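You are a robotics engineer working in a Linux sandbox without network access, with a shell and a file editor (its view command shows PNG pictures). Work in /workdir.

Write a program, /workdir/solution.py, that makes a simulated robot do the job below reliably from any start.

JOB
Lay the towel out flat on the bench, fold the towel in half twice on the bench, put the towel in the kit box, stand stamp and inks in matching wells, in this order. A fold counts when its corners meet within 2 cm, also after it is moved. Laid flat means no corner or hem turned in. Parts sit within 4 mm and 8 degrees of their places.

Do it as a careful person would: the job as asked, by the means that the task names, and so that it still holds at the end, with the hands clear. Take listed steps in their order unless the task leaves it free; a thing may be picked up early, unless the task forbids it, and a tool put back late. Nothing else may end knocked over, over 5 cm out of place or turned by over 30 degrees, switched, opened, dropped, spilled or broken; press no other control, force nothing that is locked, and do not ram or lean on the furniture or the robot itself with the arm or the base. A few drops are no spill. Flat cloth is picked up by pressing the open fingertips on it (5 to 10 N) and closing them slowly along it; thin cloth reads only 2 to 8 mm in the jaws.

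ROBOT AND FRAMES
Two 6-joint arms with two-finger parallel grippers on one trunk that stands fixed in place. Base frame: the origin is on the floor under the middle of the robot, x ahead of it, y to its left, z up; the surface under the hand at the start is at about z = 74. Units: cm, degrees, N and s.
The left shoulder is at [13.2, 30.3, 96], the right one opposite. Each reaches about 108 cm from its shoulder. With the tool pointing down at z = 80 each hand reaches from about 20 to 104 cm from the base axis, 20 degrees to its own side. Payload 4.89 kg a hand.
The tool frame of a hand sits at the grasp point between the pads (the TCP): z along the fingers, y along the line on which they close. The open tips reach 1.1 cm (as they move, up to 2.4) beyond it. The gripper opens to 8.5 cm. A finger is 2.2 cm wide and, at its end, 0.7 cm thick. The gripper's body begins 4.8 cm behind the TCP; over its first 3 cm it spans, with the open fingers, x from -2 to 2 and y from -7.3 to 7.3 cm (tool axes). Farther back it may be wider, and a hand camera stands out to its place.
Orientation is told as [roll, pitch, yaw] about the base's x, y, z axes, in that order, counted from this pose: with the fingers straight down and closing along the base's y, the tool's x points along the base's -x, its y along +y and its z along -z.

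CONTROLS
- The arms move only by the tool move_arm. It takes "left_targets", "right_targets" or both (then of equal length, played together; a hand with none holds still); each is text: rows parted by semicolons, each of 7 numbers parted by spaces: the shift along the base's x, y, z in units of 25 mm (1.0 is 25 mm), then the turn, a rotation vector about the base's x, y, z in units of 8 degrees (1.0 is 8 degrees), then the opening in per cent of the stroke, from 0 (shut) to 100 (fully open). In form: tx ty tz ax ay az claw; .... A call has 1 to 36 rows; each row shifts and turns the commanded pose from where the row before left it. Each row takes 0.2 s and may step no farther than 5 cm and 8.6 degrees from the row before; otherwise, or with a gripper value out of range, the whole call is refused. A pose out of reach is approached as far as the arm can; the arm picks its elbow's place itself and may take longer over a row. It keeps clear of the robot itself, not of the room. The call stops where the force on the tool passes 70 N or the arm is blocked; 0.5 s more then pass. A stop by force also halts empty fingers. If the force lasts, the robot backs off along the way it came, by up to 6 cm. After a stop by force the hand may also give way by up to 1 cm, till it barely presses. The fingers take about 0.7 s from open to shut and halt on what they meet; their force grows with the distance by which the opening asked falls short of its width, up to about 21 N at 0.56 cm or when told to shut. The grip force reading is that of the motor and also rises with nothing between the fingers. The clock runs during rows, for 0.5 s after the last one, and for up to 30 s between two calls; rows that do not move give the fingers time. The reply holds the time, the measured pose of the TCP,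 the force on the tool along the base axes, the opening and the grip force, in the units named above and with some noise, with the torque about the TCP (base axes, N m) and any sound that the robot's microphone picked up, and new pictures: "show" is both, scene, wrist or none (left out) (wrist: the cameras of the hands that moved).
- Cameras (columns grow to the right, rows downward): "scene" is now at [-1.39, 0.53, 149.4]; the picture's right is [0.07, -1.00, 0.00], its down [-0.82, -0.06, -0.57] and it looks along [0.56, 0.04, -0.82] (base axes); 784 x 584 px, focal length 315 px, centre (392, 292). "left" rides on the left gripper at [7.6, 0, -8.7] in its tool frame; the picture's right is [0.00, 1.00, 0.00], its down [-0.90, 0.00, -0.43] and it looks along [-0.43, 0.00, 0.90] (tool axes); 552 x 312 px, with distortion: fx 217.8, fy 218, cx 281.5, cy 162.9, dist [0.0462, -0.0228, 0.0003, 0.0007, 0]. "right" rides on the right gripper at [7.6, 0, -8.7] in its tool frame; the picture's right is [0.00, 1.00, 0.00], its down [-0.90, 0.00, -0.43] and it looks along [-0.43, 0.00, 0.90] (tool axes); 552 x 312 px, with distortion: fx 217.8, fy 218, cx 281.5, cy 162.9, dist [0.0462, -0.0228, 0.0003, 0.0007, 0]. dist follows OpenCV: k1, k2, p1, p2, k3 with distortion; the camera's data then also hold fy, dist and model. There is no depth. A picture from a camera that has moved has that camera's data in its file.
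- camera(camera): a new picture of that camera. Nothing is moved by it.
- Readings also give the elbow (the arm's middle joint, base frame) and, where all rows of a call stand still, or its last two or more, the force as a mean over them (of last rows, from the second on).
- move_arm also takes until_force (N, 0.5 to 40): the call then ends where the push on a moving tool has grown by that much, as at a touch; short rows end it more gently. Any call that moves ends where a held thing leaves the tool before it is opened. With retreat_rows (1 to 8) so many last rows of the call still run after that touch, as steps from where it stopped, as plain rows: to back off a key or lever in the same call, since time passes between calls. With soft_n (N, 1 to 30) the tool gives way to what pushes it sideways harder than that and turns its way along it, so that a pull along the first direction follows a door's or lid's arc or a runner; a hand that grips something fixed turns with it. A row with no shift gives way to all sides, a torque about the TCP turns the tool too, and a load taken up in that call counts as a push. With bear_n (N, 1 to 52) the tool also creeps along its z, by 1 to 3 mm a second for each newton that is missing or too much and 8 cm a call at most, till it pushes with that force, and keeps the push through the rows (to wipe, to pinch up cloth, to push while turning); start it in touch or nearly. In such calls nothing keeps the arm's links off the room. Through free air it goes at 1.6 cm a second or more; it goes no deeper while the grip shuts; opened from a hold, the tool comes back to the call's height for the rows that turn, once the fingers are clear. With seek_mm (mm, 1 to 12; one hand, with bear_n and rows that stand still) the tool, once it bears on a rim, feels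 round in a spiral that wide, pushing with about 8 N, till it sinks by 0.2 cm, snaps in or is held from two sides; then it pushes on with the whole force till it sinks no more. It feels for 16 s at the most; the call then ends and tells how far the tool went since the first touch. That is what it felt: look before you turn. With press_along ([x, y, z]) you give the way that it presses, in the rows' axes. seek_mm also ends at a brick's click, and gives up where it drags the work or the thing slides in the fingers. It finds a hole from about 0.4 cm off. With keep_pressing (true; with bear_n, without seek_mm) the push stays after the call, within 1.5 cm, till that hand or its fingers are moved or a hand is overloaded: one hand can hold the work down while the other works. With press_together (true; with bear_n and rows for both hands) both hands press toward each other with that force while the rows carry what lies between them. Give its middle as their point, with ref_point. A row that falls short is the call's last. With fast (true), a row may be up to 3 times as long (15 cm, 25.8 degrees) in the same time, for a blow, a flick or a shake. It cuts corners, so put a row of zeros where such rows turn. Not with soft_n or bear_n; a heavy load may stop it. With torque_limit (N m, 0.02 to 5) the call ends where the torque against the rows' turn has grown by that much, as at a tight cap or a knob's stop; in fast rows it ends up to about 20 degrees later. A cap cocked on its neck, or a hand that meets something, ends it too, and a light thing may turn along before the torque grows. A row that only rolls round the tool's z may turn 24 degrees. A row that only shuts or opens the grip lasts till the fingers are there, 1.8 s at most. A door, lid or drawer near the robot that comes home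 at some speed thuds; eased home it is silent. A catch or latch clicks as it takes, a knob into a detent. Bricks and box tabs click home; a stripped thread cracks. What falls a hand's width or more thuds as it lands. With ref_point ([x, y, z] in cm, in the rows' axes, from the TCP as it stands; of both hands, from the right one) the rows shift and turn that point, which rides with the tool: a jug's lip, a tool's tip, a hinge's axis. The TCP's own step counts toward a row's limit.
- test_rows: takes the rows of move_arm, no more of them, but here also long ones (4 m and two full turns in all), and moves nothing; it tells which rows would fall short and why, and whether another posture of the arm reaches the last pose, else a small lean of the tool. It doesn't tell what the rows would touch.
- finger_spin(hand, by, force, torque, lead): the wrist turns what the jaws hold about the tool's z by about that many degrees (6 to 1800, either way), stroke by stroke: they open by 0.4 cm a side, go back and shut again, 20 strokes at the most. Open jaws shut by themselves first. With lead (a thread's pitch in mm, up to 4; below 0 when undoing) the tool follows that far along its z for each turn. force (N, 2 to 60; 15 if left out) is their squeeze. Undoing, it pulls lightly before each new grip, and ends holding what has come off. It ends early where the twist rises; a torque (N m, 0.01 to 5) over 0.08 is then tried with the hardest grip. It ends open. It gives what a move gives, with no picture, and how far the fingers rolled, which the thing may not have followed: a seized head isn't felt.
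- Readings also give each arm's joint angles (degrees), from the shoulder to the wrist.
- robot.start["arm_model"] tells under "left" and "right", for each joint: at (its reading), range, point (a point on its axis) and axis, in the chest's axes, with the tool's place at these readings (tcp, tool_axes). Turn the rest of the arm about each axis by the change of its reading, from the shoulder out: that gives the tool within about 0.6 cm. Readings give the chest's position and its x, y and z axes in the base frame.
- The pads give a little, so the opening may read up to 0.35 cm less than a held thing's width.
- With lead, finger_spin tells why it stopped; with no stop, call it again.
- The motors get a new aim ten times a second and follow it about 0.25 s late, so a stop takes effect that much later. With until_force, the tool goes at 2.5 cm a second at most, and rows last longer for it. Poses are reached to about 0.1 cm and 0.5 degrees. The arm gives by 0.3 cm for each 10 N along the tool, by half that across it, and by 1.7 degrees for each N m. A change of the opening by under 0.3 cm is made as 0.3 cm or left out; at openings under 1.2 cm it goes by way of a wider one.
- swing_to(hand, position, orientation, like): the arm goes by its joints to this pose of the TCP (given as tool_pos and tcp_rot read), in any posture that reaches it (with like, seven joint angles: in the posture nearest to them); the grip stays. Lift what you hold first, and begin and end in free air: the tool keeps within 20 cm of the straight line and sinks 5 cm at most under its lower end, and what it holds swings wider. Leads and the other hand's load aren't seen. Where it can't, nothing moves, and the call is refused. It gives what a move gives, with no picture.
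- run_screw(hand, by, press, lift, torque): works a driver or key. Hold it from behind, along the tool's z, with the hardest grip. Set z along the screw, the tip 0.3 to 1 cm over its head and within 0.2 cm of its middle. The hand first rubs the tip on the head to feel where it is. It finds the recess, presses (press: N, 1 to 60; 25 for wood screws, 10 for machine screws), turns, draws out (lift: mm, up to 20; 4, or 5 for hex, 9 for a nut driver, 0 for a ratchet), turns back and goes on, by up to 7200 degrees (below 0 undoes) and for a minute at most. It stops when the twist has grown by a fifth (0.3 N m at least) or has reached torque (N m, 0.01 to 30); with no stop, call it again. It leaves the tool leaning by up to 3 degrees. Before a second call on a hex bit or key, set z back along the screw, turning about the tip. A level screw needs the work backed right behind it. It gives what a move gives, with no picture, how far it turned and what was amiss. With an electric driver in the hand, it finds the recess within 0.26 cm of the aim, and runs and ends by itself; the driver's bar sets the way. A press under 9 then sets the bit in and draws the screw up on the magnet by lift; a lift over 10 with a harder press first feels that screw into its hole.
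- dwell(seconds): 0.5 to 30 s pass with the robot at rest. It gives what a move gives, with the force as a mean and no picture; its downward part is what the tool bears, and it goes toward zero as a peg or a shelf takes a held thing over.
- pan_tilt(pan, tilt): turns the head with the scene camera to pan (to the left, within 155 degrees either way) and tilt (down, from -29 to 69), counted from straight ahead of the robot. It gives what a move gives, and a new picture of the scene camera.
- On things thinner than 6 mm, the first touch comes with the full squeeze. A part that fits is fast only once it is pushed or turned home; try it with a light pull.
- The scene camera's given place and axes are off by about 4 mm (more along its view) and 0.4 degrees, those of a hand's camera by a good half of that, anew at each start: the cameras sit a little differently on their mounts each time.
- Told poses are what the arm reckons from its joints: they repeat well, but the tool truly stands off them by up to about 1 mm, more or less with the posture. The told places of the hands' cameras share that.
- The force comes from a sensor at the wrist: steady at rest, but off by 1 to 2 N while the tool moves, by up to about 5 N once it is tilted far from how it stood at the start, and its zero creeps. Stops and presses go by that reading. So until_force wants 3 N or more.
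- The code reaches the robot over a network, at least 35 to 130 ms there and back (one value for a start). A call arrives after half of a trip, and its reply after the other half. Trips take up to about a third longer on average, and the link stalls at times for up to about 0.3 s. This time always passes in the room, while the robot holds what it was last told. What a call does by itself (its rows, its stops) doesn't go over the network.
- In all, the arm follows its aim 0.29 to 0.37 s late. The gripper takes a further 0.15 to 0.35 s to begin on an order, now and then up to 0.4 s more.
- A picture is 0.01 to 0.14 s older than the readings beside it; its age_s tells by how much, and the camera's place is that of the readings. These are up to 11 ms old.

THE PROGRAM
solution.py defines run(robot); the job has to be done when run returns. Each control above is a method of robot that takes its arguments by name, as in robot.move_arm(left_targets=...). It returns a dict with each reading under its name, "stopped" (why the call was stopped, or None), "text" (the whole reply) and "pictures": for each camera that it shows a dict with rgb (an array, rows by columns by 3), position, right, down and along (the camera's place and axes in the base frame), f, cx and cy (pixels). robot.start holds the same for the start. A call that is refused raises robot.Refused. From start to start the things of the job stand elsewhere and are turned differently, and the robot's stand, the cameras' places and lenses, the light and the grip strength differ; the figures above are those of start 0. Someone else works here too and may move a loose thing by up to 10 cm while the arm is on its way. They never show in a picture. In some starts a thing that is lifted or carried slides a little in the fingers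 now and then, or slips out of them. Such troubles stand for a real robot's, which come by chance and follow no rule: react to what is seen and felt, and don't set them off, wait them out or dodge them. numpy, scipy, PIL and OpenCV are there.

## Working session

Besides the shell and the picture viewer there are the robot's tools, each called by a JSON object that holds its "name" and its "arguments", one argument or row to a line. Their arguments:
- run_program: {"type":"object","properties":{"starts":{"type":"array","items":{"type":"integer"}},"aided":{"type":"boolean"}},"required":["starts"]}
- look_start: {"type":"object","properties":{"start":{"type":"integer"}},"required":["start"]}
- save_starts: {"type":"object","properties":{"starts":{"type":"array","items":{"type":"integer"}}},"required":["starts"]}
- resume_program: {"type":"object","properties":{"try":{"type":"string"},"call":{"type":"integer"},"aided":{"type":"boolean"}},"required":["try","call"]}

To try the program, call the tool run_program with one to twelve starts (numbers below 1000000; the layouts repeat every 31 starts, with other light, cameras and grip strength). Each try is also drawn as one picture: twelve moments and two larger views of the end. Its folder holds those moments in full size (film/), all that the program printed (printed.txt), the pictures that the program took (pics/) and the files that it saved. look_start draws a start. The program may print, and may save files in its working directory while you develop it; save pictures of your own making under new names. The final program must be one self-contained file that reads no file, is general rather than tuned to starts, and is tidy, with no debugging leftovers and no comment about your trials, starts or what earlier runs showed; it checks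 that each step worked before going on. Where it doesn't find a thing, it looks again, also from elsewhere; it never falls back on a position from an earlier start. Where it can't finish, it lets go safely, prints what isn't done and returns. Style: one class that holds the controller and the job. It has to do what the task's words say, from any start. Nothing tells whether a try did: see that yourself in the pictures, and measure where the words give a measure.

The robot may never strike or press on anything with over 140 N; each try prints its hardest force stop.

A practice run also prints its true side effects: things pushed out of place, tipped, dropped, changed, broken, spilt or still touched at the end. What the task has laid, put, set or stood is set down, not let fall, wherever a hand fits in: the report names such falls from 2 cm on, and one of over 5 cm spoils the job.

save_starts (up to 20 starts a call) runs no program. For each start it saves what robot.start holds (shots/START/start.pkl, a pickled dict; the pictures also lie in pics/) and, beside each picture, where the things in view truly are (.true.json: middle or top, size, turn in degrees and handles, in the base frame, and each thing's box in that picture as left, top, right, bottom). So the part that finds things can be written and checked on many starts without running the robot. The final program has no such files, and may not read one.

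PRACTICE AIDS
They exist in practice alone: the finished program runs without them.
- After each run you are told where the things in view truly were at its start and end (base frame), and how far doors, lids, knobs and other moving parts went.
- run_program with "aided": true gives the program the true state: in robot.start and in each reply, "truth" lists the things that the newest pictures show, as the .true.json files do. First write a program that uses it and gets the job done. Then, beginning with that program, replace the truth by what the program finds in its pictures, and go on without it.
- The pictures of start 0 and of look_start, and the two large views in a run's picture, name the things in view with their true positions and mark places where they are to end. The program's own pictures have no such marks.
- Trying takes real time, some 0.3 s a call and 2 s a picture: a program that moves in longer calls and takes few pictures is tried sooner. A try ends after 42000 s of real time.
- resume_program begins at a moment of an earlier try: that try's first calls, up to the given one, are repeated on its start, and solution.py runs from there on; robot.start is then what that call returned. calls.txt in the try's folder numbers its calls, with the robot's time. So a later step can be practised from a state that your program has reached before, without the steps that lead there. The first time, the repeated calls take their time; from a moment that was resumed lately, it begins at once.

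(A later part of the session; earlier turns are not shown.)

View /workdir/tmp/a.png

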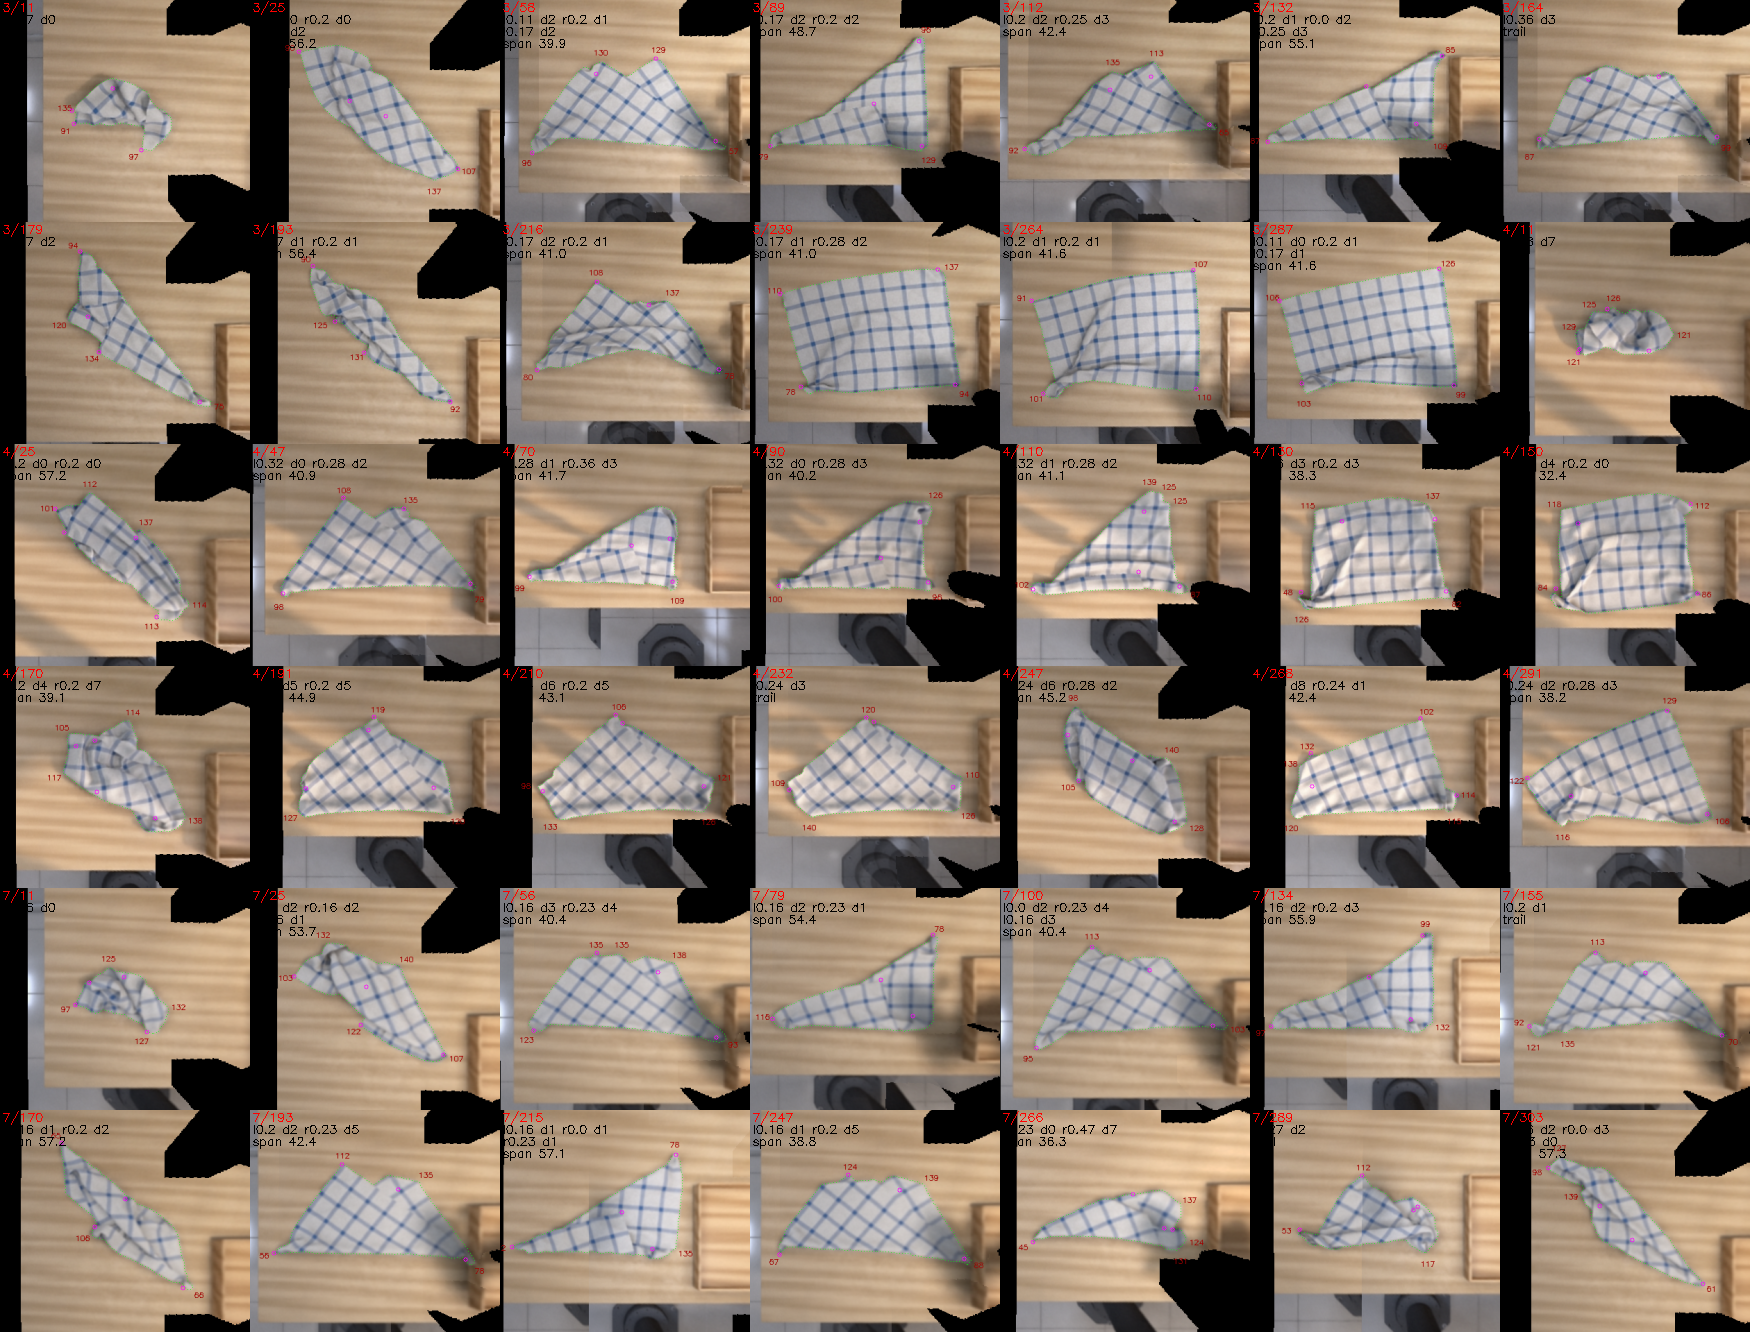

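```bash
cd /workdir; cat dev/off.py | head -60; cat src/40_towel_see.py
```

```text
import sys,pickle,numpy as np
sys.path.insert(0,'/workdir/dev')
from core import *
np.set_printoptions(precision=1,suppress=True,linewidth=200)
LAY={0:(67,15.5),1:(82,-29.5),2:(67,10.5),3:(82,-19.5),4:(87,-14.5),5:(97,-34.5),6:(87,-24.5),7:(77,-24.5),8:(67,-24.5),9:(92,-29.5),11:(62,-9.5),12:(62,10.5),15:(97,-24.5),16:(72,20.5),17:(102,-19.5),18:(72,15.5),22:(77,10.5),25:(82,-39.5),26:(72,-19.5),29:(87,-54.5)}
def job(s):
    st=pickle.load(open('/workdir/shots/%d/start.pkl'%s,'rb'))
    j=KitJob(SimpleNamespace(start=st)); b=np.array(LAY[s])+[.3,0]
    g=j.grid(ROOM,.5,74); P=g.points[...,:2]
    j.bench=SimpleNamespace(grid=g,back=np.array([1.,0]),depth=b[0]+41.5,inside=np.min([41.5,79]-abs(P-b),axis=2),clutter=np.linalg.norm(P-b-[-5.3,-58],axis=2)<14)
    c=b+[-23.5,5]; j.box=SimpleNamespace(along=np.array([1.,0]),across=np.array([0,1.]),centre=c,bay=c+[0,3.3])
    j.parts={n:b+[-21+d,-18] for n,d in zip(INKS+('stamp',),(-12,-6,6,12,0))}
    j.mark_obstacles()
    import glob
    cs=[c for c in sorted(glob.glob('/workdir/runs/0[3-9]*_start%d/ctx00*.pkl'%s))]
    cs=[c for c in cs if hasattr(pickle.load(open(c,'rb'))['bench'],'depth')] if len(cs)<4 else cs
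    if cs:
        d=pickle.load(open(cs[-1],'rb')); j.bench,j.box,j.parts=d['bench'],d['box'],d['parts']
    j.real=bool(cs); j.site=j.choose_site(); return j
import glob,json
from t5 import recs
_R={}
def replay(run,n,j=None):
    """the job as it was at camera call n of a run, and that picture"""
    R=_R.setdefault(run,None) or recs('/workdir/runs/'+run); _R[run]=R
    cams=[r for r in R if r[1] in('camera','pan_tilt')]; fs=sorted(glob.glob(f'/workdir/runs/{run}/pics/*.png'),key=lambda f:int(f.split('/')[-1].split('_')[0]))[-len(cams):]
    r,f=min(zip(cams,fs),key=lambda x:abs(x[0][0]-n+.1))
    if j is None:
        j=KitJob(SimpleNamespace(start=r[2])); cs=sorted(glob.glob(f'/workdir/runs/{run}/ctx*.pkl'))
        vars(j).update(pickle.load(open(([c for c in cs if int(c.split('ctx')[1][:-4])<=n] or cs[:1])[-1],'rb')))
    j.state.update(r[2]); j.truth=r[3]; raw=json.load(open(f[:-3]+'json')); raw['rgb']=cv2.imread(f)[...,::-1]; j.file=f
    return j,j.prepared(f.split('_')[-1][:-4],raw)
def sheet(T,c):
    T=list(T); T+=[T[0]*0]*(-len(T)%c); cv2.imwrite('/workdir/tmp/a.png',np.vstack([np.hstack(T[i:i+c]) for i in range(0,len(T),c)]))
    # ------------------------------------------------------------------ seeing the towel

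    def cloth_layers(self, picture):
        """The picture repainted in three layers: what is not wood, what surely is, and the stripes."""
        rgb = cv2.GaussianBlur(picture.rgb, (0, 0), 0.9)
        warmth = self.warmth(rgb)
        calm = cv2.GaussianBlur(warmth, (0, 0), 1.0)
        wood = ndimage.binary_erosion(calm > WOOD_WARMTH - 0.11)
        seeds = np.int32(wood + 2 * ndimage.binary_erosion(calm < WOOD_WARMTH - 0.28))
        relief = np.dstack([100 + 350 * warmth, 120 * np.log(rgb[..., 2] + 30) - 430, 0 * warmth])
        labels = cv2.watershed(np.uint8(np.clip(relief, 0, 255)), seeds)[1:-1, 1:-1]
        cloth = np.pad((labels == 2) + 0.5 * (labels < 0), 1, mode="edge")
        layers = np.float32(np.dstack([cloth, wood, np.log(picture.rgb[..., 0] + 10)]))
        return self.changed(picture, rgb=layers)

    def silhouette(self, pictures, near, half, cell):
        """The towel's outline from above, and where it runs out of sight; None if it isn't seen."""
        grid = self.grid_around(near, half, cell, BENCH_Z + 0.25)
        inside = self.on_bench(grid.points)
        cloth, weights, weave = 0.0, 0.0, 0.0
        for picture in pictures:
            layers, valid = self.sample(self.cloth_layers(picture), grid.points)
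            top = np.uint8(inside > 3.5)
            wood = cv2.findNonZero(np.uint8(valid & (layers[..., 1] > 0.5) & (inside > -4)))
            if wood is not None:
                cv2.fillConvexPoly(top, cv2.convexHull(wood), 1)
            ray = grid.points - picture.position
            weight = valid * ray[..., 2] ** 4 / (ray ** 2).sum(axis=2) ** 4
            cloth += weight * layers[..., 0] * top
            weights += weight
            weave += weight * self.weave_of(layers, cell)
        mask = ndimage.binary_fill_holes(self.largest(self.tidied(cloth > 0.5 * weights, 1, 1)))
        area = mask.sum() * cell ** 2
        if area < 0.7 * half:
            return None
        contour = max(cv2.findContours(np.uint8(mask), cv2.RETR_EXTERNAL, cv2.CHAIN_APPROX_NONE)[0],
                      key=len)[:, 0, ::-1]
        outline = self.evened(grid.origin + cell * contour)
        unseen = np.pad(weights[1:-1, 1:-1] == 0, 1, constant_values=True)
        unseen = np.float32(ndimage.binary_dilation(unseen, iterations=4))
        return SimpleNamespace(outline=outline, cut=self.read(grid, unseen, outline) > 0, area=area,
                               centre=grid.points[mask][:, :2].mean(axis=0), grid=grid,
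                               pictures=pictures,
                               weave=ndimage.gaussian_filter(weave, 1.5 / cell))

    def weave_of(self, layers, cell):
        """Which way the stripes run, as complex numbers whose phase is four times their angle."""
        slope = np.dstack(np.gradient(cv2.GaussianBlur(layers[..., 2], (0, 0), 0.2 / cell))) @ [1, 1j]
        within = cv2.erode(np.uint8(layers[..., 0] > 0.5), self.disc(round(0.9 / cell)))
        return within * abs(slope) * np.exp(4j * np.angle(slope))

    def runs_with_weave(self, shape, start, end):
        """Near 1 if the stripes beside a line follow it all the way, as by an uncovered hem."""
        line, aside = np.linspace(start, end, 24)[3:-3], self.leftward(self.unit(end - start))
        weave = self.read(shape.grid, shape.weave, [line + 2.5 * aside, line - 2.5 * aside])
        agreement = weave * np.exp(-4j * np.radians(self.heading(end - start)))
        return float((agreement.real / (abs(weave) + 0.03 * abs(weave).max() + 1e-30)).mean(axis=1).max())

    @staticmethod
    def evened(contour):
        """A closed contour, smoothed, running anticlockwise in even steps."""
        if cv2.contourArea(np.float32(contour), oriented=True) < 0:
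            contour = contour[::-1]
        contour = ndimage.gaussian_filter1d(contour, 1.0, axis=0, mode="wrap")
        contour = np.vstack([contour, contour[0]])
        way = np.concatenate([[0], np.cumsum(np.linalg.norm(np.diff(contour, axis=0), axis=1))])
        steps = np.arange(0, way[-1], OUTLINE_STEP)
        return np.column_stack([np.interp(steps, way, column) for column in contour.T])

    def tips_of(self, shape):
        """The points of an outline, each with its outward way and how like a corner it is."""
        def arms(length):
            count = round(length / OUTLINE_STEP)
            return (self.unit(np.roll(shape.outline, sign * count, axis=0) - shape.outline)
                    for sign in (1, -1))

        def angles(length):
            back, on = arms(length)
            return np.degrees(np.arctan2(*back.T[::-1]) - np.arctan2(*on.T[::-1])) % 360

        angle = (angles(1.4) + angles(3.0)) / 2
        out = self.unit(np.subtract(*arms(3.0)) @ [[0, 1], [-1, 0]])
        span = round(5 / OUTLINE_STEP)
        peaks = ((angle == ndimage.minimum_filter1d(angle, span, mode="wrap")) & (angle < 160)
                 & ~ndimage.maximum_filter1d(shape.cut, span, mode="wrap"))
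        return [SimpleNamespace(point=shape.outline[i], out=out[i], angle=angle[i], hem=None,
                                blunt=np.clip((0.6 * angle[i] + 0.4 * wide - 100) / 25, 0, 3))
                for i, wide in zip(np.flatnonzero(peaks), angles(8.0)[peaks])]

    def look_at(self, target, distance, yaws=(-90, 0, 90)):
        """A picture of a place on the bench, by the left hand unless that is far from it."""
        spans = {hand: self.gap(target, self.arms[hand].base) for hand in HANDS}
        hand = "left" if 30 < spans["left"] < max(85, spans["right"] + 8) else "right"
        self.travel({hand: self.viewpoint(hand, target, distance, yaws)}, opening=STROKE)
        return self.picture(hand)

    def find_towel(self, distance=52):
        """The whole outline of the towel, from as many pictures as that takes."""
        near = self.towel_near
        for _ in range(2):
            pictures, target = [], near + [0.0, (distance - 36) / 2]
            for _ in range(4):
                pictures.append(self.look_at(target, distance))
                shape = self.silhouette(pictures, near, 55, 0.15)
                if shape is None or shape.cut.sum() < 4:
                    break
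                hidden = shape.outline[shape.cut]
                worst = max(hidden, key=lambda p: min(self.gap(p, one.position) for one in pictures))
                target = 0.7 * worst + 0.3 * shape.centre
            if shape is not None:
                self.towel_near = shape.centre
                return shape
            near = self.map_room().towel
        raise RuntimeError("the towel was not found")

    def overhead(self, hand, point, height):
        """The pose whose camera stands straight above a point, or as nearly as the arm allows."""
        outward = self.unit(point - self.arms[hand].base[:2])
        for strain in range(50):
            pose = self.at(point, 0.0, self.site.angle - 90 * SIDE[hand], 3 * min(strain, 12) * outward)
            pose[:3] = np.append(point - max(strain - 12, 0) * outward, BENCH_Z + height)
            pose[:3] -= self.turn_of(pose).apply(CAMERA_MOUNT)
            if self.posture(hand, pose).spare > 1.2:
                break
        return pose

    def scan(self, shape):
        """An outline seen anew from above its corners, where raised cloth can't hide a gap."""
        pictures, hands_at = [], self.pose("left")[:2] + self.pose("right")[:2]
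        for pair in sorted(self.corners_of(shape).values(),
                           key=lambda pair: self.gap(pair["left"].point + pair["right"].point, hands_at)):
            self.travel({hand: self.overhead(hand, corner.point + corner.aside, 25)
                         for hand, corner in pair.items()}, opening=STROKE)
            pictures += map(self.picture, HANDS)
        seen = self.silhouette(pictures, shape.centre, 40, 0.1)
        if seen and not seen.cut.any():
            return seen
        shape = self.find_towel()
        return self.silhouette(pictures + shape.pictures, shape.centre, 40, 0.1) or shape

    def box_round(self, shape):
        """The rectangle along an outline's sides, anticlockwise from far left, and its flaws."""
        outline = shape.outline
        rough = self.evened_corners(cv2.boxPoints(cv2.minAreaRect(np.float32(outline))))
        sides = []
        for start, end in zip(rough, np.roll(rough, -1, axis=0)):
            along = self.unit(end - start)
            way, depth = ((outline - start) @ np.column_stack([along, self.leftward(along)])).T
            own = outline[(way > 3) & (way < self.gap(start, end) - 3) & (depth < depth.max() / 2)]
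            if len(own) < 10:
                return None
            sides.append(cv2.fitLine(np.float32(own), cv2.DIST_HUBER, 0.2, 0.01, 0.01).reshape(2, 2))
        corners = np.array([self.crossing(sides[i - 1], sides[i]) for i in range(4)])
        far_left = (corners - shape.centre) @ (self.site.ahead + 0.6 * self.site.left)
        corners = np.roll(corners, -far_left.argmax(), axis=0)
        strays = [cv2.pointPolygonTest(np.float32(corners), tuple(point), True) for point in outline]
        return SimpleNamespace(
            corners=corners, sides=np.linalg.norm(np.roll(corners, -1, axis=0) - corners, axis=1),
            missing=np.array([np.linalg.norm(outline - corner, axis=1).min() for corner in corners]),
            stray=np.abs(strays).max())

    @staticmethod
    def evened_corners(corners):
        return corners if cv2.contourArea(corners, oriented=True) > 0 else corners[::-1]

    @staticmethod
    def crossing(first, second):
        """Where two lines, each a direction and a point, meet."""
        way = np.linalg.lstsq(np.column_stack([first[0], -second[0]]), second[1] - first[1],
                              rcond=None)[0]
        return np.array(first[1] + way[0] * first[0], float)

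    def corners_of(self, shape):
        """The corners of the rectangle round an outline, as tips by side and by hand."""
        box, corners = self.box_round(shape), {NEAR: {}, FAR: {}}
        if box is None:
            raise RuntimeError("the towel has lost its shape")
        for rank, (side, hand) in enumerate(((FAR, "left"), (NEAR, "left"),
                                             (NEAR, "right"), (FAR, "right"))):
            before, point, after = box.corners[(rank + np.arange(-1, 2)) % 4]
            aside, ahead = self.unit(point - np.roll([before, after], rank, axis=0))
            corners[side][hand] = SimpleNamespace(point=point, aside=aside, ahead=ahead,
                                                  out=self.unit(aside + ahead), hem=None,
                                                  size=box.missing[rank])
        return corners

    def misfit(self, shape, deep, wide):
        """How far an outline is from a rectangle of this size on the site: in sides, in corners."""
        box = self.box_round(shape)
        if box is None:
            return np.inf, np.inf
        return abs(box.sides - [deep, wide, deep, wide]).max(), max(box.stray, box.missing.max())
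```

```bash
cd /workdir; head -5 dev/ly.py; for r in 043 044; do python dev/ly.py $r; done | cut -c1-200 | head -90
```

```text
# corners by layer (bottom first), relative to the nearest hand: (out, toward hems' outside, z)
import sys,glob,re; sys.path.insert(0,'dev'); from off import *
for pre in sys.argv[1:]:
  for run in sorted(glob.glob('runs/'+pre+'*'),key=lambda r:int(r.split('start')[1])):
    R={r[0]:r for r in recs(run)}; L=open(run+'/log.txt').read().split('\n'); KK=lambda n:np.array(R[n][3]['towel']['own_corners'])
== 043 3 98 225 side -1
f2.pin  155 -5.5, 5.1,1.6 -5.0, 4.3,0.2 l 0.45 8.51 lean [-1. -3.] z2.6 [2, 1]
f2.hold 158  9.0, 0.1,0.0  7.6,-0.4,0.9  7.4, 3.8,2.5  4.0, 6.0,1.3 l 0.45 8.51 lean [-12.  25.] z1.7
f2.rel  162  9.0, 0.1,0.0  7.7,-0.5,0.2  8.8,-0.0,1.7  5.9, 4.9,1.5 =5.7/5.9
f2.br   169  8.9, 0.0,0.0  7.8,-0.6,0.2  8.9,-0.2,1.7  5.9, 4.4,2.6 =5.5/5.9
f2.br   175  8.9, 0.0,0.0  7.9,-0.7,0.2  9.1,-0.4,1.0  8.6,-0.6,1.1 =1.2/1.4
bx.pin  187  4.2,19.1,0.0  3.0,18.9,0.2  4.1,19.4,1.1  3.6,19.3,1.1 r 0.36 8.51 lean [-2.  6.] z2.7
bx.pin  202  5.1,18.0,0.0  3.9,17.8,0.2  4.9,18.2,1.1  4.5,18.2,1.2 r 0.92 8.51 lean [-2.  6.] z2.6
bx.hold 205 -19.6,-6.6,0.5 -18.0,-6.8,0.7 -18.0,-7.5,1.7 -17.8,-7.5,1.8 r 0.92 8.51 lean [-25.   1.] z2.0
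bx.rel  209 -15.7,-7.0,0.5 -14.1,-7.1,0.7 -14.2,-7.8,1.7 -14.0,-7.8,1.8 =1.8/2.3
ERR 214 the towel hangs over the wall of the box
== 043 7 98 244 side -1
f2.pin  152 -2.8, 5.3,0.7 -1.5, 5.2,0.0 r 8.5 0.74 lean [ 0. -0.] z13.8 [3, 0]
f2.hold 156  5.5,-46.1,0.7  7.1,-46.3,1.1  8.4,-41.2,0.7  9.3,-42.1,0.0 r 8.5 0.43 lean [-0. -0.] z25.8
f2.rel  160  8.0,-41.9,2.2  9.4,-41.9,1.9  8.5,-41.1,0.2  9.3,-42.1,0.0 =1.4/2.6
f2.br   167  8.8,-42.1,1.9  9.7,-41.7,1.4  8.6,-41.3,0.0  9.3,-42.1,0.0 =1.2/2.1
f2.br   173  9.0,-41.9,1.8  9.7,-41.6,1.2  8.6,-41.1,0.0  9.4,-42.0,0.0 =1.2/2.0
bx.pin  185  4.0,18.9,1.9  4.5,19.6,1.3  3.2,19.3,0.0  4.3,19.2,0.0 r 0.35 8.5 lean [-1.  6.] z2.6
bx.pin  200  4.4,18.2,1.8  4.9,18.9,1.3  3.7,18.7,0.0  4.8,18.4,0.0 r 0.97 8.5 lean [-1.  6.] z2.7
bx.hold 203 -17.1,-8.0,2.3 -19.1,-8.3,1.9 -19.1,-8.3,0.7 -19.0,-9.1,0.5 r 0.82 8.5 lean [-25.  -0.] z1.8
bx.rel  207 -13.7,-7.9,2.3 -15.8,-8.2,1.9 -15.7,-8.2,0.7 -15.7,-9.0,0.5 =2.2/2.9
ERR 212 the towel hangs over the wall of the box
== 043 12 107 232 side -1
f2.pin  158 -4.5, 5.3,2.2 -4.4, 4.9,0.0 l 0.32 8.53 lean [-1. -3.] z2.6 [1, 2]
f2.hold 162  9.1,-0.4,0.0  9.1,-0.4,0.2  5.6, 4.6,3.6  5.4, 5.2,0.8 l 0.27 8.53 lean [-13.  33.] z1.7
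f2.rel  166  9.2,-0.3,0.0  9.2,-0.4,0.2  9.2,-1.4,0.0  9.2,-1.5,1.4 =1.2/1.8
f2.br   173  9.2,-0.3,0.0  9.2,-0.4,0.2  9.2,-1.4,0.0  9.2,-1.5,1.4 =1.2/1.8
f2.br   179  9.2,-0.4,0.0  9.2,-0.4,0.2  9.3,-1.5,0.0  9.2,-1.6,1.3 =1.2/1.8
bx.pin  191 -4.2,18.1,0.0 -4.1,18.1,0.2 -5.0,18.7,0.0 -5.1,18.8,1.4 r 0.35 8.53 lean [ 4. 11.] z2.7
bx.pin  206 -2.7,17.1,0.0 -2.6,17.1,0.2 -3.4,17.6,0.0 -3.4,17.6,1.3 r 0.57 8.53 lean [ 5. 11.] z2.7
bx.hold 210 -13.4,-13.1,0.5 -13.5,-13.1,0.7 -13.5,-12.7,0.8 -13.0,-11.9,2.6 r 0.41 8.53 lean [-13.  -6.] z1.8
bx.rel  214 -13.4,-13.1,0.5 -13.4,-13.2,0.7 -13.5,-12.7,0.8 -13.0,-11.9,2.6 =1.3/2.4
ERR 219 the towel hangs over the wall of the box
== 043 17 115 284 side -1
f2.pin  170  7.1, 2.6,3.9  7.4,-0.8,0.0 l 0.29 8.53 lean [-1.  3.] z2.6 [0, 3]
f2.hold 173 -6.7, 6.7,0.0 -6.0, 5.2,1.1 -6.2, 3.9,1.1 -4.9,-4.1,0.4 l 0.29 8.53 lean [-10. -34.] z1.6
f2.rel  177 -6.7, 6.7,0.0 -6.3, 5.3,0.7 -6.9, 3.7,1.0 -3.9,-3.2,0.5 =10.3/10.3
f2.br   183 -6.7, 6.7,0.0 -6.2, 5.4,0.6 -6.9, 3.8,1.0 -3.7,-3.1,0.5 =10.3/10.3
f2.br   189 -6.5, 6.8,0.0 -6.4, 5.7,0.2 -7.0, 4.1,0.6 -3.7,-3.0,0.6 =10.2/10.3
bx.pin  200 -9.7,19.0,0.0 -9.1,17.9,0.2 -9.1,16.2,0.7 -3.7,10.8,0.6 l 0.81 8.53 lean [-0.  6.] z2.8
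bx.hold 205 -20.3,10.9,2.3 -19.7, 8.5,1.9 -17.9, 8.4,1.5 -18.8, 7.2,2.0 l 0.81 8.53 lean [-19.  16.] z1.9
bx.rel  209 -20.3,10.9,2.2 -19.7, 8.5,1.9 -17.9, 8.4,1.5 -18.8, 7.2,2.0 =4.0/4.0
ERR 214 the towel hangs over the wall of the box
== 044 0 90 207 side -1 wing 6.5
f2.pin  140  5.4, 1.2,0.1  5.1, 1.0,0.0 r 0.95 8.51 lean [13. 15.] z1.1 [0, 3]
f2.hold 143 -4.1, 6.1,0.4 -3.0, 5.5,1.1 -3.9,-2.5,0.4 -13.2,-18.2,0.5 r 0.95 8.51 lean [-13. -33.] z1.8
f2.rel  147 -4.1, 6.0,0.4 -3.0, 5.6,1.0 -3.2, 5.4,1.0 -13.3,-18.3,0.5 =26.0/26.0
f2.br   153 -4.2, 6.3,0.4 -3.2, 5.9,1.0 -3.2, 5.9,1.2 -12.5,-17.9,0.5 =25.6/25.6
f2.br   159 -4.2, 6.3,0.3 -3.3, 6.1,0.8 -3.0, 6.2,0.9 -12.5,-17.9,0.5 =25.9/25.9
ERR 166 the towel's corners don't meet
== 044 0 284 700 side -1 wing 4.5
ERR 297 the towel slipped from a hand
== 044 3 295 723 side -1 wing 6.5
f2.pin  358 -3.7, 3.6,3.2 -2.7, 3.9,0.3 l 0.28 8.48 lean [-0. -3.] z1.0 [2, 1]
f2.hold 361  6.2,-2.8,0.3  6.2,-1.0,0.0  4.5, 2.1,5.4  0.6, 3.9,1.6 l 0.28 8.48 lean [-2. 10.] z1.6
f2.rel  365  6.2,-2.8,0.1  5.9,-0.7,0.0  7.1,-3.3,0.0  6.8,-2.2,1.0 =2.9/2.9
bx.pin  377 -1.8,19.6,0.1 -0.7,17.7,0.0 -1.5,20.6,0.0 -0.9,19.6,1.0 r 0.39 8.51 lean [-3.  5.] z1.1
bx.hold 383 -21.8,-4.2,0.9 -20.3,-5.8,0.5 -21.0,-5.5,0.5 -19.6,-6.4,1.2 r 0.39 8.51 lean [-24.   3.] z1.9
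bx.rel  387 -21.8,-4.2,0.9 -20.3,-5.8,0.5 -21.0,-5.5,0.5 -19.6,-6.4,1.2 =3.1/3.1
== 044 7 139 347 side -1 wing 6.5
f2.pin  201  4.4, 2.0,1.8 -0.9,-42.8,0.0 l 0.27 8.5 lean [-0. -3.] z1.2 [2, 3]
f2.hold 205  7.3,-1.2,0.9  5.7, 1.7,3.3  4.1, 3.5,3.1  7.4,-0.5,0.0 l 0.27 8.5 lean [-11.  26.] z1.8
f2.rel  209  7.4,-1.1,0.6  6.5, 0.3,1.6  6.6,-0.4,1.8  7.4,-0.5,0.0 =1.7/2.0
f2.br   216  7.4,-1.1,0.5  6.5, 0.3,1.5  6.7,-0.3,1.7  7.4,-0.5,0.0 =1.7/2.0
f2.br   222  7.4,-1.1,0.2  7.4,-0.1,1.2  7.1,-0.7,1.0  7.6,-0.5,0.0 =1.1/1.5
bx.pin  233 -11.8,-18.0,0.2 -12.0,-16.9,1.2 -11.5,-17.3,1.0 -12.1,-17.4,0.0 l 0.35 0.0 lean [-2. -6.] z1.3
bx.hold 240 -21.6, 6.8,0.9 -20.2, 7.2,1.9 -19.5, 7.9,1.5 -21.6, 6.9,0.5 l 0.35 0.0 lean [-25.  -2.] z1.9
bx.rel  244 -21.6, 6.8,0.9 -20.2, 7.2,1.9 -19.5, 7.9,1.5 -21.6, 6.9,0.5 =2.4/2.5
== 044 12 200 466 side -1 wing 6.5
f2.pin  262 -1.1, 5.1,1.0  5.1,-38.4,2.0 r 8.53 0.41 lean [ 0. -0.] z13.8 [3, 1]
f2.hold 266  7.2,-47.3,0.3  5.1,-51.2,2.8  6.3,-47.6,0.8  4.1,-51.8,3.4 r 8.53 0.35 lean [0. 0.] z25.9
f2.rel  270  7.2,-47.3,0.0  7.0,-47.6,2.5  6.4,-47.4,0.3  6.4,-48.5,1.7 =1.5/2.5
f2.br   277  7.4,-47.4,0.0  7.5,-47.6,2.3  6.7,-47.5,0.2  6.9,-48.8,1.6 =1.4/2.3
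f2.br   283  7.4,-47.4,0.0  7.9,-47.1,1.6  7.2,-47.3,0.2  7.2,-48.6,1.0 =1.6/1.7
bx.pin  295 -5.1,18.8,0.0 -5.2,19.2,1.6 -5.3,18.7,0.2 -4.1,18.1,1.1 r 0.35 8.48 lean [ 5. 11.] z1.2
bx.hold 301 -16.7,-14.1,0.9 -16.0,-13.6,2.1 -16.0,-13.4,0.9 -14.3,-13.5,1.5 r 0.32 8.48 lean [-14.  -6.] z1.9
bx.rel  305 -16.7,-14.1,0.9 -16.0,-13.6,2.1 -16.0,-13.4,0.9 -14.4,-13.6,1.5 =2.3/2.4
== 044 16 126 298 side -1 wing 6.5
f2.pin  189 -1.9,-41.5,1.4  3.0, 2.0,2.3 l 0.32 8.51 lean [-1. -3.] z1.1 [1, 3]
f2.hold 193  6.8, 4.0,0.6 -1.2, 3.3,6.5  5.9, 3.7,1.4 -1.2, 1.7,4.7 l 0.35 8.51 lean [10. 37.] z1.8
f2.rel  197  6.8, 4.0,0.1  7.9, 3.5,1.4  6.0, 3.6,1.0  0.4, 3.9,2.7 =7.6/7.7
f2.br   204  7.0, 3.9,0.1  8.7, 3.9,0.1  7.2, 3.7,0.5  6.4, 2.1,0.6 =2.9/2.9
f2.br   210  7.0, 3.9,0.1  8.8, 3.9,0.0  7.3, 3.7,0.3  6.3, 2.5,0.6 =2.9/2.9
bx.pin  219 -2.5,19.6,0.1 -2.6,21.4,0.0 -2.7,20.0,0.3 -3.8,18.9,0.6 r 0.99 8.51 lean [-3.  6.] z1.2
bx.hold 225 -19.3,-10.8,2.5 -19.0,-11.4,3.6 -19.2,-10.7,3.2 -17.8,-9.6,1.1 r 1.02 8.51 lean [-24.  -6.] z2.0
bx.rel  229 -19.3,-10.8,2.5 -19.0,-11.4,3.6 -19.2,-10.7,3.2 -17.8,-9.6,1.1 =2.2/3.3
ERR 240 the towel hangs over the wall of the box
== 044 22 105 271 side -1 wing 4.5
ERR 165 the end of the folded towel could not be pinched
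== 044 22 334 780 side -1 wing 6.5
```

```bash
cd /workdir; cat > tmp/pc.py <<'E'
import sys; sys.path.insert(0,'dev'); from off import *
for spec in sys.argv[1:]:
    run,n=spec.split(':'); n=int(n)
    j,p=replay(run,n)
    sh=j.silhouette([p],j.towel_near,55,.15)
    K=np.array(j.truth['towel']['own_corners'])
    print(spec,'share %.2f'%(sh.area/TOWEL_AREA),'cut',sh.cut.sum(),'K',K.round(1).tolist())
    tips=[t for t in j.tips_of(sh) if t.angle<147]
    nm=lambda t:int(np.linalg.norm(K[:,:2]-t.point,axis=1).argmin())
    for a,b in combinations(tips,2):
        if j.gap(a.point,b.point)>TOWEL_SHORT+3:
            l,r=sorted((a,b),key=lambda t:-t.point[1])
            g=j.plan_pair({'left':l,'right':r},NEAR)
            print('  ',nm(l),nm(r),'span %.0f doubt %.2f weave %.2f blunt %.1f %.1f clear %.1f %.1f'%(j.gap(a.point,b.point),j.doubt(sh,a,b),j.runs_with_weave(sh,a.point,b.point),l.blunt,r.blunt,j.clearance(l.point),j.clearance(r.point)),'plan',g and [round(x.cost,1) for x in g.values()])
E
python tmp/pc.py 045_start3:58 045_start3:112 045_start3:216 045_start4:47 045_start7:56 045_start7:100 045_start7:155 045_start7:193 045_start7:247; sed -n '/def choose_site/,/def on_site/p' src/30_survey.py; grep -n "def " src/30_survey.py src/20_see.py src/70_parts.py | cut -c1-130
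```

```text
045_start3:58 share 0.53 cut 48 K [[54.7, 3.5, 77.0], [74.2, 38.0, 74.1], [51.4, 56.4, 74.1], [78.5, 20.8, 74.1]]
   1 0 span 44 doubt 0.97 weave 0.85 blunt 1.1 0.0 clear 37.0 0.0 plan None
   1 0 span 47 doubt 1.65 weave 0.83 blunt 1.7 0.0 clear 41.3 0.0 plan None
   2 0 span 56 doubt 3.70 weave -0.04 blunt 0.0 0.0 clear 56.0 0.0 plan None
045_start3:112 share 0.38 cut 54 K [[55.7, 2.2, 75.2], [65.6, 30.8, 75.4], [48.7, 55.4, 74.1], [69.5, 19.0, 74.4]]
   2 0 span 55 doubt 1.70 weave -0.00 blunt 0.0 0.0 clear 55.0 -0.5 plan None
045_start3:216 share 0.43 cut 0 K [[54.8, 3.3, 75.1], [79.9, 38.6, 75.3], [54.6, 55.8, 74.1], [73.3, 23.5, 74.1]]
   1 0 span 44 doubt 0.99 weave 0.65 blunt 0.2 0.0 clear 38.5 2.4 plan [np.float64(0.2), np.float64(1.8)]
   2 0 span 53 doubt 1.70 weave 0.07 blunt 0.0 0.0 clear 55.6 2.4 plan [np.float64(0.3), np.float64(1.6)]
   2 3 span 42 doubt 3.88 weave 0.27 blunt 0.0 1.4 clear 55.6 18.5 plan [np.float64(1.4), np.float64(0.3)]
045_start4:47 share 0.56 cut 42 K [[56.3, 60.0, 74.1], [80.7, 25.2, 75.2], [59.0, 6.1, 76.0], [83.9, 42.6, 74.5]]
   3 2 span 46 doubt 0.39 weave 0.74 blunt 0.2 0.0 clear 38.1 -0.6 plan None
   0 2 span 55 doubt 3.70 weave 0.21 blunt 0.0 0.0 clear 55.1 -0.6 plan None
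   0 1 span 46 doubt 3.31 weave -0.01 blunt 0.0 1.7 clear 55.1 14.7 plan [np.float64(0.3), np.float64(0.3)]
045_start7:56 share 0.54 cut 0 K [[53.8, -2.8, 77.0], [78.1, 31.6, 74.4], [55.7, 49.9, 76.5], [72.6, 14.1, 74.1]]
   1 0 span 39 doubt 3.39 weave 0.35 blunt 1.9 0.0 clear 31.6 -0.9 plan None
   1 0 span 45 doubt 2.14 weave 0.54 blunt 1.8 0.0 clear 38.2 -0.9 plan None
   1 0 span 49 doubt 2.61 weave 0.50 blunt 1.5 0.0 clear 42.6 -0.9 plan None
   2 0 span 56 doubt 3.70 weave -0.01 blunt 0.0 0.0 clear 55.2 -0.9 plan None
   2 3 span 46 doubt 3.27 weave -0.18 blunt 0.0 1.5 clear 55.2 15.1 plan [np.float64(0.3), np.float64(0.3)]
045_start7:100 share 0.54 cut 54 K [[55.5, -2.1, 77.1], [78.1, 32.8, 76.0], [49.1, 48.8, 74.4], [71.6, 16.1, 74.1]]
   1 0 span 38 doubt 3.23 weave 0.86 blunt 2.5 0.0 clear 31.9 -2.3 plan None
   1 0 span 45 doubt 0.21 weave 0.85 blunt 0.3 0.0 clear 38.8 -2.3 plan None
   2 0 span 56 doubt 3.70 weave -0.00 blunt 0.0 0.0 clear 54.3 -2.3 plan None
045_start7:155 share 0.46 cut 0 K [[54.4, -4.4, 75.6], [78.2, 32.1, 75.8], [57.0, 51.0, 75.4], [72.4, 17.7, 74.1]]
   1 0 span 38 doubt 4.14 weave 0.61 blunt 2.5 0.0 clear 31.5 -0.7 plan None
   1 0 span 44 doubt 1.10 weave 0.68 blunt 0.3 0.0 clear 38.0 -0.7 plan None
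   2 0 span 57 doubt 1.70 weave -0.01 blunt 0.0 0.0 clear 55.9 -0.7 plan None
   2 0 span 47 doubt 2.77 weave -0.00 blunt 2.1 0.0 clear 45.8 -0.7 plan None
   2 3 span 43 doubt 4.42 weave -0.34 blunt 0.0 1.5 clear 55.9 18.3 plan [np.float64(0.3), np.float64(0.3)]
045_start7:193 share 0.56 cut 9 K [[54.8, 51.0, 74.3], [73.2, 15.1, 74.1], [52.9, -4.3, 77.0], [80.4, 31.3, 74.4]]
   3 2 span 47 doubt 0.59 weave 0.73 blunt 0.3 0.0 clear 37.9 -1.9 plan None
   0 2 span 57 doubt 3.70 weave -0.00 blunt 0.0 0.0 clear 55.3 -1.9 plan None
   0 1 span 46 doubt 3.31 weave -0.11 blunt 0.0 1.6 clear 55.3 15.8 plan [np.float64(0.9), np.float64(0.3)]
045_start7:247 share 0.54 cut 0 K [[54.4, 50.3, 74.7], [73.0, 15.6, 74.1], [53.2, -2.9, 76.4], [77.4, 30.4, 74.5]]
   3 2 span 43 doubt 1.73 weave 0.62 blunt 1.3 0.0 clear 36.4 0.7 plan None
   3 2 span 48 doubt 2.74 weave 0.40 blunt 1.8 0.0 clear 43.5 0.7 plan None
   0 2 span 55 doubt 3.70 weave -0.01 blunt 0.0 0.0 clear 54.9 0.7 plan None
   0 1 span 46 doubt 2.99 weave -0.05 blunt 0.0 1.5 clear 54.9 15.1 plan [np.float64(0.3), np.float64(0.3)]
   0 1 span 39 doubt 3.51 weave 0.42 blunt 0.0 2.0 clear 54.9 24.3 plan [np.float64(1.0), np.float64(0.3)]
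    def choose_site(self):
        """The free part of the bench where both hands get at the spread towel best."""
        centres = self.bench.grid.points[::2, ::2, :2].reshape(-1, 2)
        centres = centres[np.minimum(self.clearance(centres), self.on_bench(centres)) > 16]
        if not len(centres):
            raise RuntimeError("there is no room to spread the towel")
        best = None
        for angle in range(-45, 46, 5):
            ahead, left = self.toward(angle), self.toward(angle + 90)
            outline = centres[:, None] + RIM * [TOWEL_LONG, TOWEL_SHORT] @ [left, ahead]
            margins = [self.clearance(outline).min(axis=1) - 1.5,
                       self.on_bench(outline).min(axis=1) - 3.5,
                       self.bench.depth - (outline @ self.bench.back).max(axis=1) - 7.0]
            for hand in HANDS:
                side = centres + SIDE[hand] * (TOWEL_LONG / 2 - 1) * left
                near, far = (side + way * (TOWEL_SHORT / 2 - 1) * ahead for way in (-1, 1))
                x, y = (near - self.arms[hand].base[:2]).T
                margins += [self.clearance(near) - 4.0, 31 + 29 * SIDE[hand] * np.arctan2(y, x)]
                margins += [0.6 * (103.0 - np.linalg.norm(corner - self.arms[hand].base[:2], axis=1))
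                            for corner in (near, far)]
            score = -np.exp(-0.6 * np.array(margins)).sum(axis=0) - 1e-4 * abs(angle)
            if best is None or score.max() > best.score:
                best = SimpleNamespace(score=score.max(), centre=centres[score.argmax()],
                                       ahead=ahead, left=left, angle=float(angle))
        return best

    def on_site(self, ahead, left):
src/30_survey.py:3:    def survey(self):
src/30_survey.py:10:    def map_room(self):
src/30_survey.py:28:    def map_bench(self, pictures):
src/30_survey.py:53:    def edges_of(self, grid, wooden):
src/30_survey.py:61:        def crowding(angle):
src/30_survey.py:75:    def round_things(self, picture, grid, ink, radius, hollow):
src/30_survey.py:91:    def box_in(self, picture, near):
src/30_survey.py:113:    def views_over(self, near):
src/30_survey.py:120:    def find_kit(self, near):
src/30_survey.py:134:    def find_box(self):
src/30_survey.py:143:    def depth_in_box(self, points):
src/30_survey.py:147:    def depth_in_bay(self, points):
src/30_survey.py:151:    def mark_obstacles(self):
src/30_survey.py:162:    def clearance(self, points):
src/30_survey.py:165:    def on_bench(self, points):
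src/30_survey.py:168:    def elbow_room(self, points):
src/30_survey.py:172:    def footing(self, points):
src/30_survey.py:176:    def choose_site(self):
src/30_survey.py:202:    def on_site(self, ahead, left):
src/20_see.py:3:    def picture(self, camera):
src/20_see.py:6:    def prepared(self, camera, raw):
src/20_see.py:30:    def balanced(self, rgb, earlier):
src/20_see.py:47:    def own_fingers(self, hand):
src/20_see.py:59:    def project(picture, points):
src/20_see.py:71:    def sample(self, picture, points):
src/20_see.py:78:    def grid(bounds, cell, z):
src/20_see.py:84:    def grid_around(self, point, half, cell, z):
src/20_see.py:89:    def read(grid, layer, points):
src/20_see.py:96:    def warmth(rgb):
src/20_see.py:101:    def ink_strength(rgb, ink):
src/20_see.py:110:    def disc(radius):
src/20_see.py:113:    def tidied(self, mask, opened, closed=0):
src/20_see.py:118:    def largest(mask, weight=None):
src/20_see.py:125:    def fingertip_pixels(self, picture):
src/20_see.py:141:    def calibrate(self, hand, pictures):
src/20_see.py:153:    def viewpoint(self, hand, target, distance, yaws):
src/70_parts.py:3:    def view_from(self, point, height, yaw):
src/70_parts.py:9:    def edge_slopes(self, picture, grid):
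src/70_parts.py:18:    def stamp_in(self, pictures, near, half):
src/70_parts.py:24:        def beside(layer, by):
src/70_parts.py:28:        def square_fit(slopes, yaw):
src/70_parts.py:56:    def find_stamp(self):
src/70_parts.py:68:    def find_pot(self, ink):
src/70_parts.py:80:    def find_well(self, name):
src/70_parts.py:93:    def finger_room(self, name, yaw):
src/70_parts.py:103:    def clasp(self, point, height, yaw, size, play=2.0):
src/70_parts.py:109:    def squeeze(self, size):
src/70_parts.py:116:    def let_go_of_part(self, z=TRAY_Z + 9):
src/70_parts.py:120:    def pick_stamp(self):
src/70_parts.py:138:    def pick_pot(self, ink):
src/70_parts.py:144:    def set_down(self, name, goal):
src/70_parts.py:156:    def insert(self, name, well):
src/70_parts.py:169:    def top_felt(self, point, expected):
src/70_parts.py:178:    def seat(self, name):
```

```bash
cd /workdir; rm -f tmp/a.png; python dev/seq.py 045_start1 045_start17 045_start12:0:330; python -c "
from PIL import Image; print(Image.open('/workdir/tmp/a.png').size)"; ls runs/045_start3/film runs/045_start1/film; sed -n 240,264p runs/045_start3/calls.txt | cut -c1-100
```

```text
(1750, 2220)
runs/045_start1/film:
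00_0s.png
01_31s.png
02_72s.png
03_126s.png
04_187s.png
05_264s.png
06_379s.png
07_524s.png
08_635s.png
09_793s.png
10_928s.png
11_984s.png

runs/045_start3/film:
00_0s.png
01_32s.png
02_61s.png
03_94s.png
04_127s.png
05_191s.png
06_247s.png
07_350s.png
08_438s.png
09_606s.png
10_710s.png
11_823s.png
240 622.2 s move_arm
241 622.3 s camera
242 622.5 s camera
243 624.3 s move_arm
244 626.8 s move_arm
245 629.3 s move_arm
246 632.8 s move_arm
247 634.3 s move_arm
248 638.8 s move_arm
249 641.4 s move_arm
250 644.8 s move_arm
251 647.4 s move_arm
252 656.1 s move_arm
253 658.6 s move_arm
254 660.0 s move_arm
255 667.9 s move_arm
256 671.6 s move_arm
257 673.5 s move_arm
258 675.0 s move_arm
259 677.7 s move_arm
260 677.8 s camera
261 680.4 s move_arm
262 680.5 s camera
263 683.8 s move_arm
264 683.9 s camera
```

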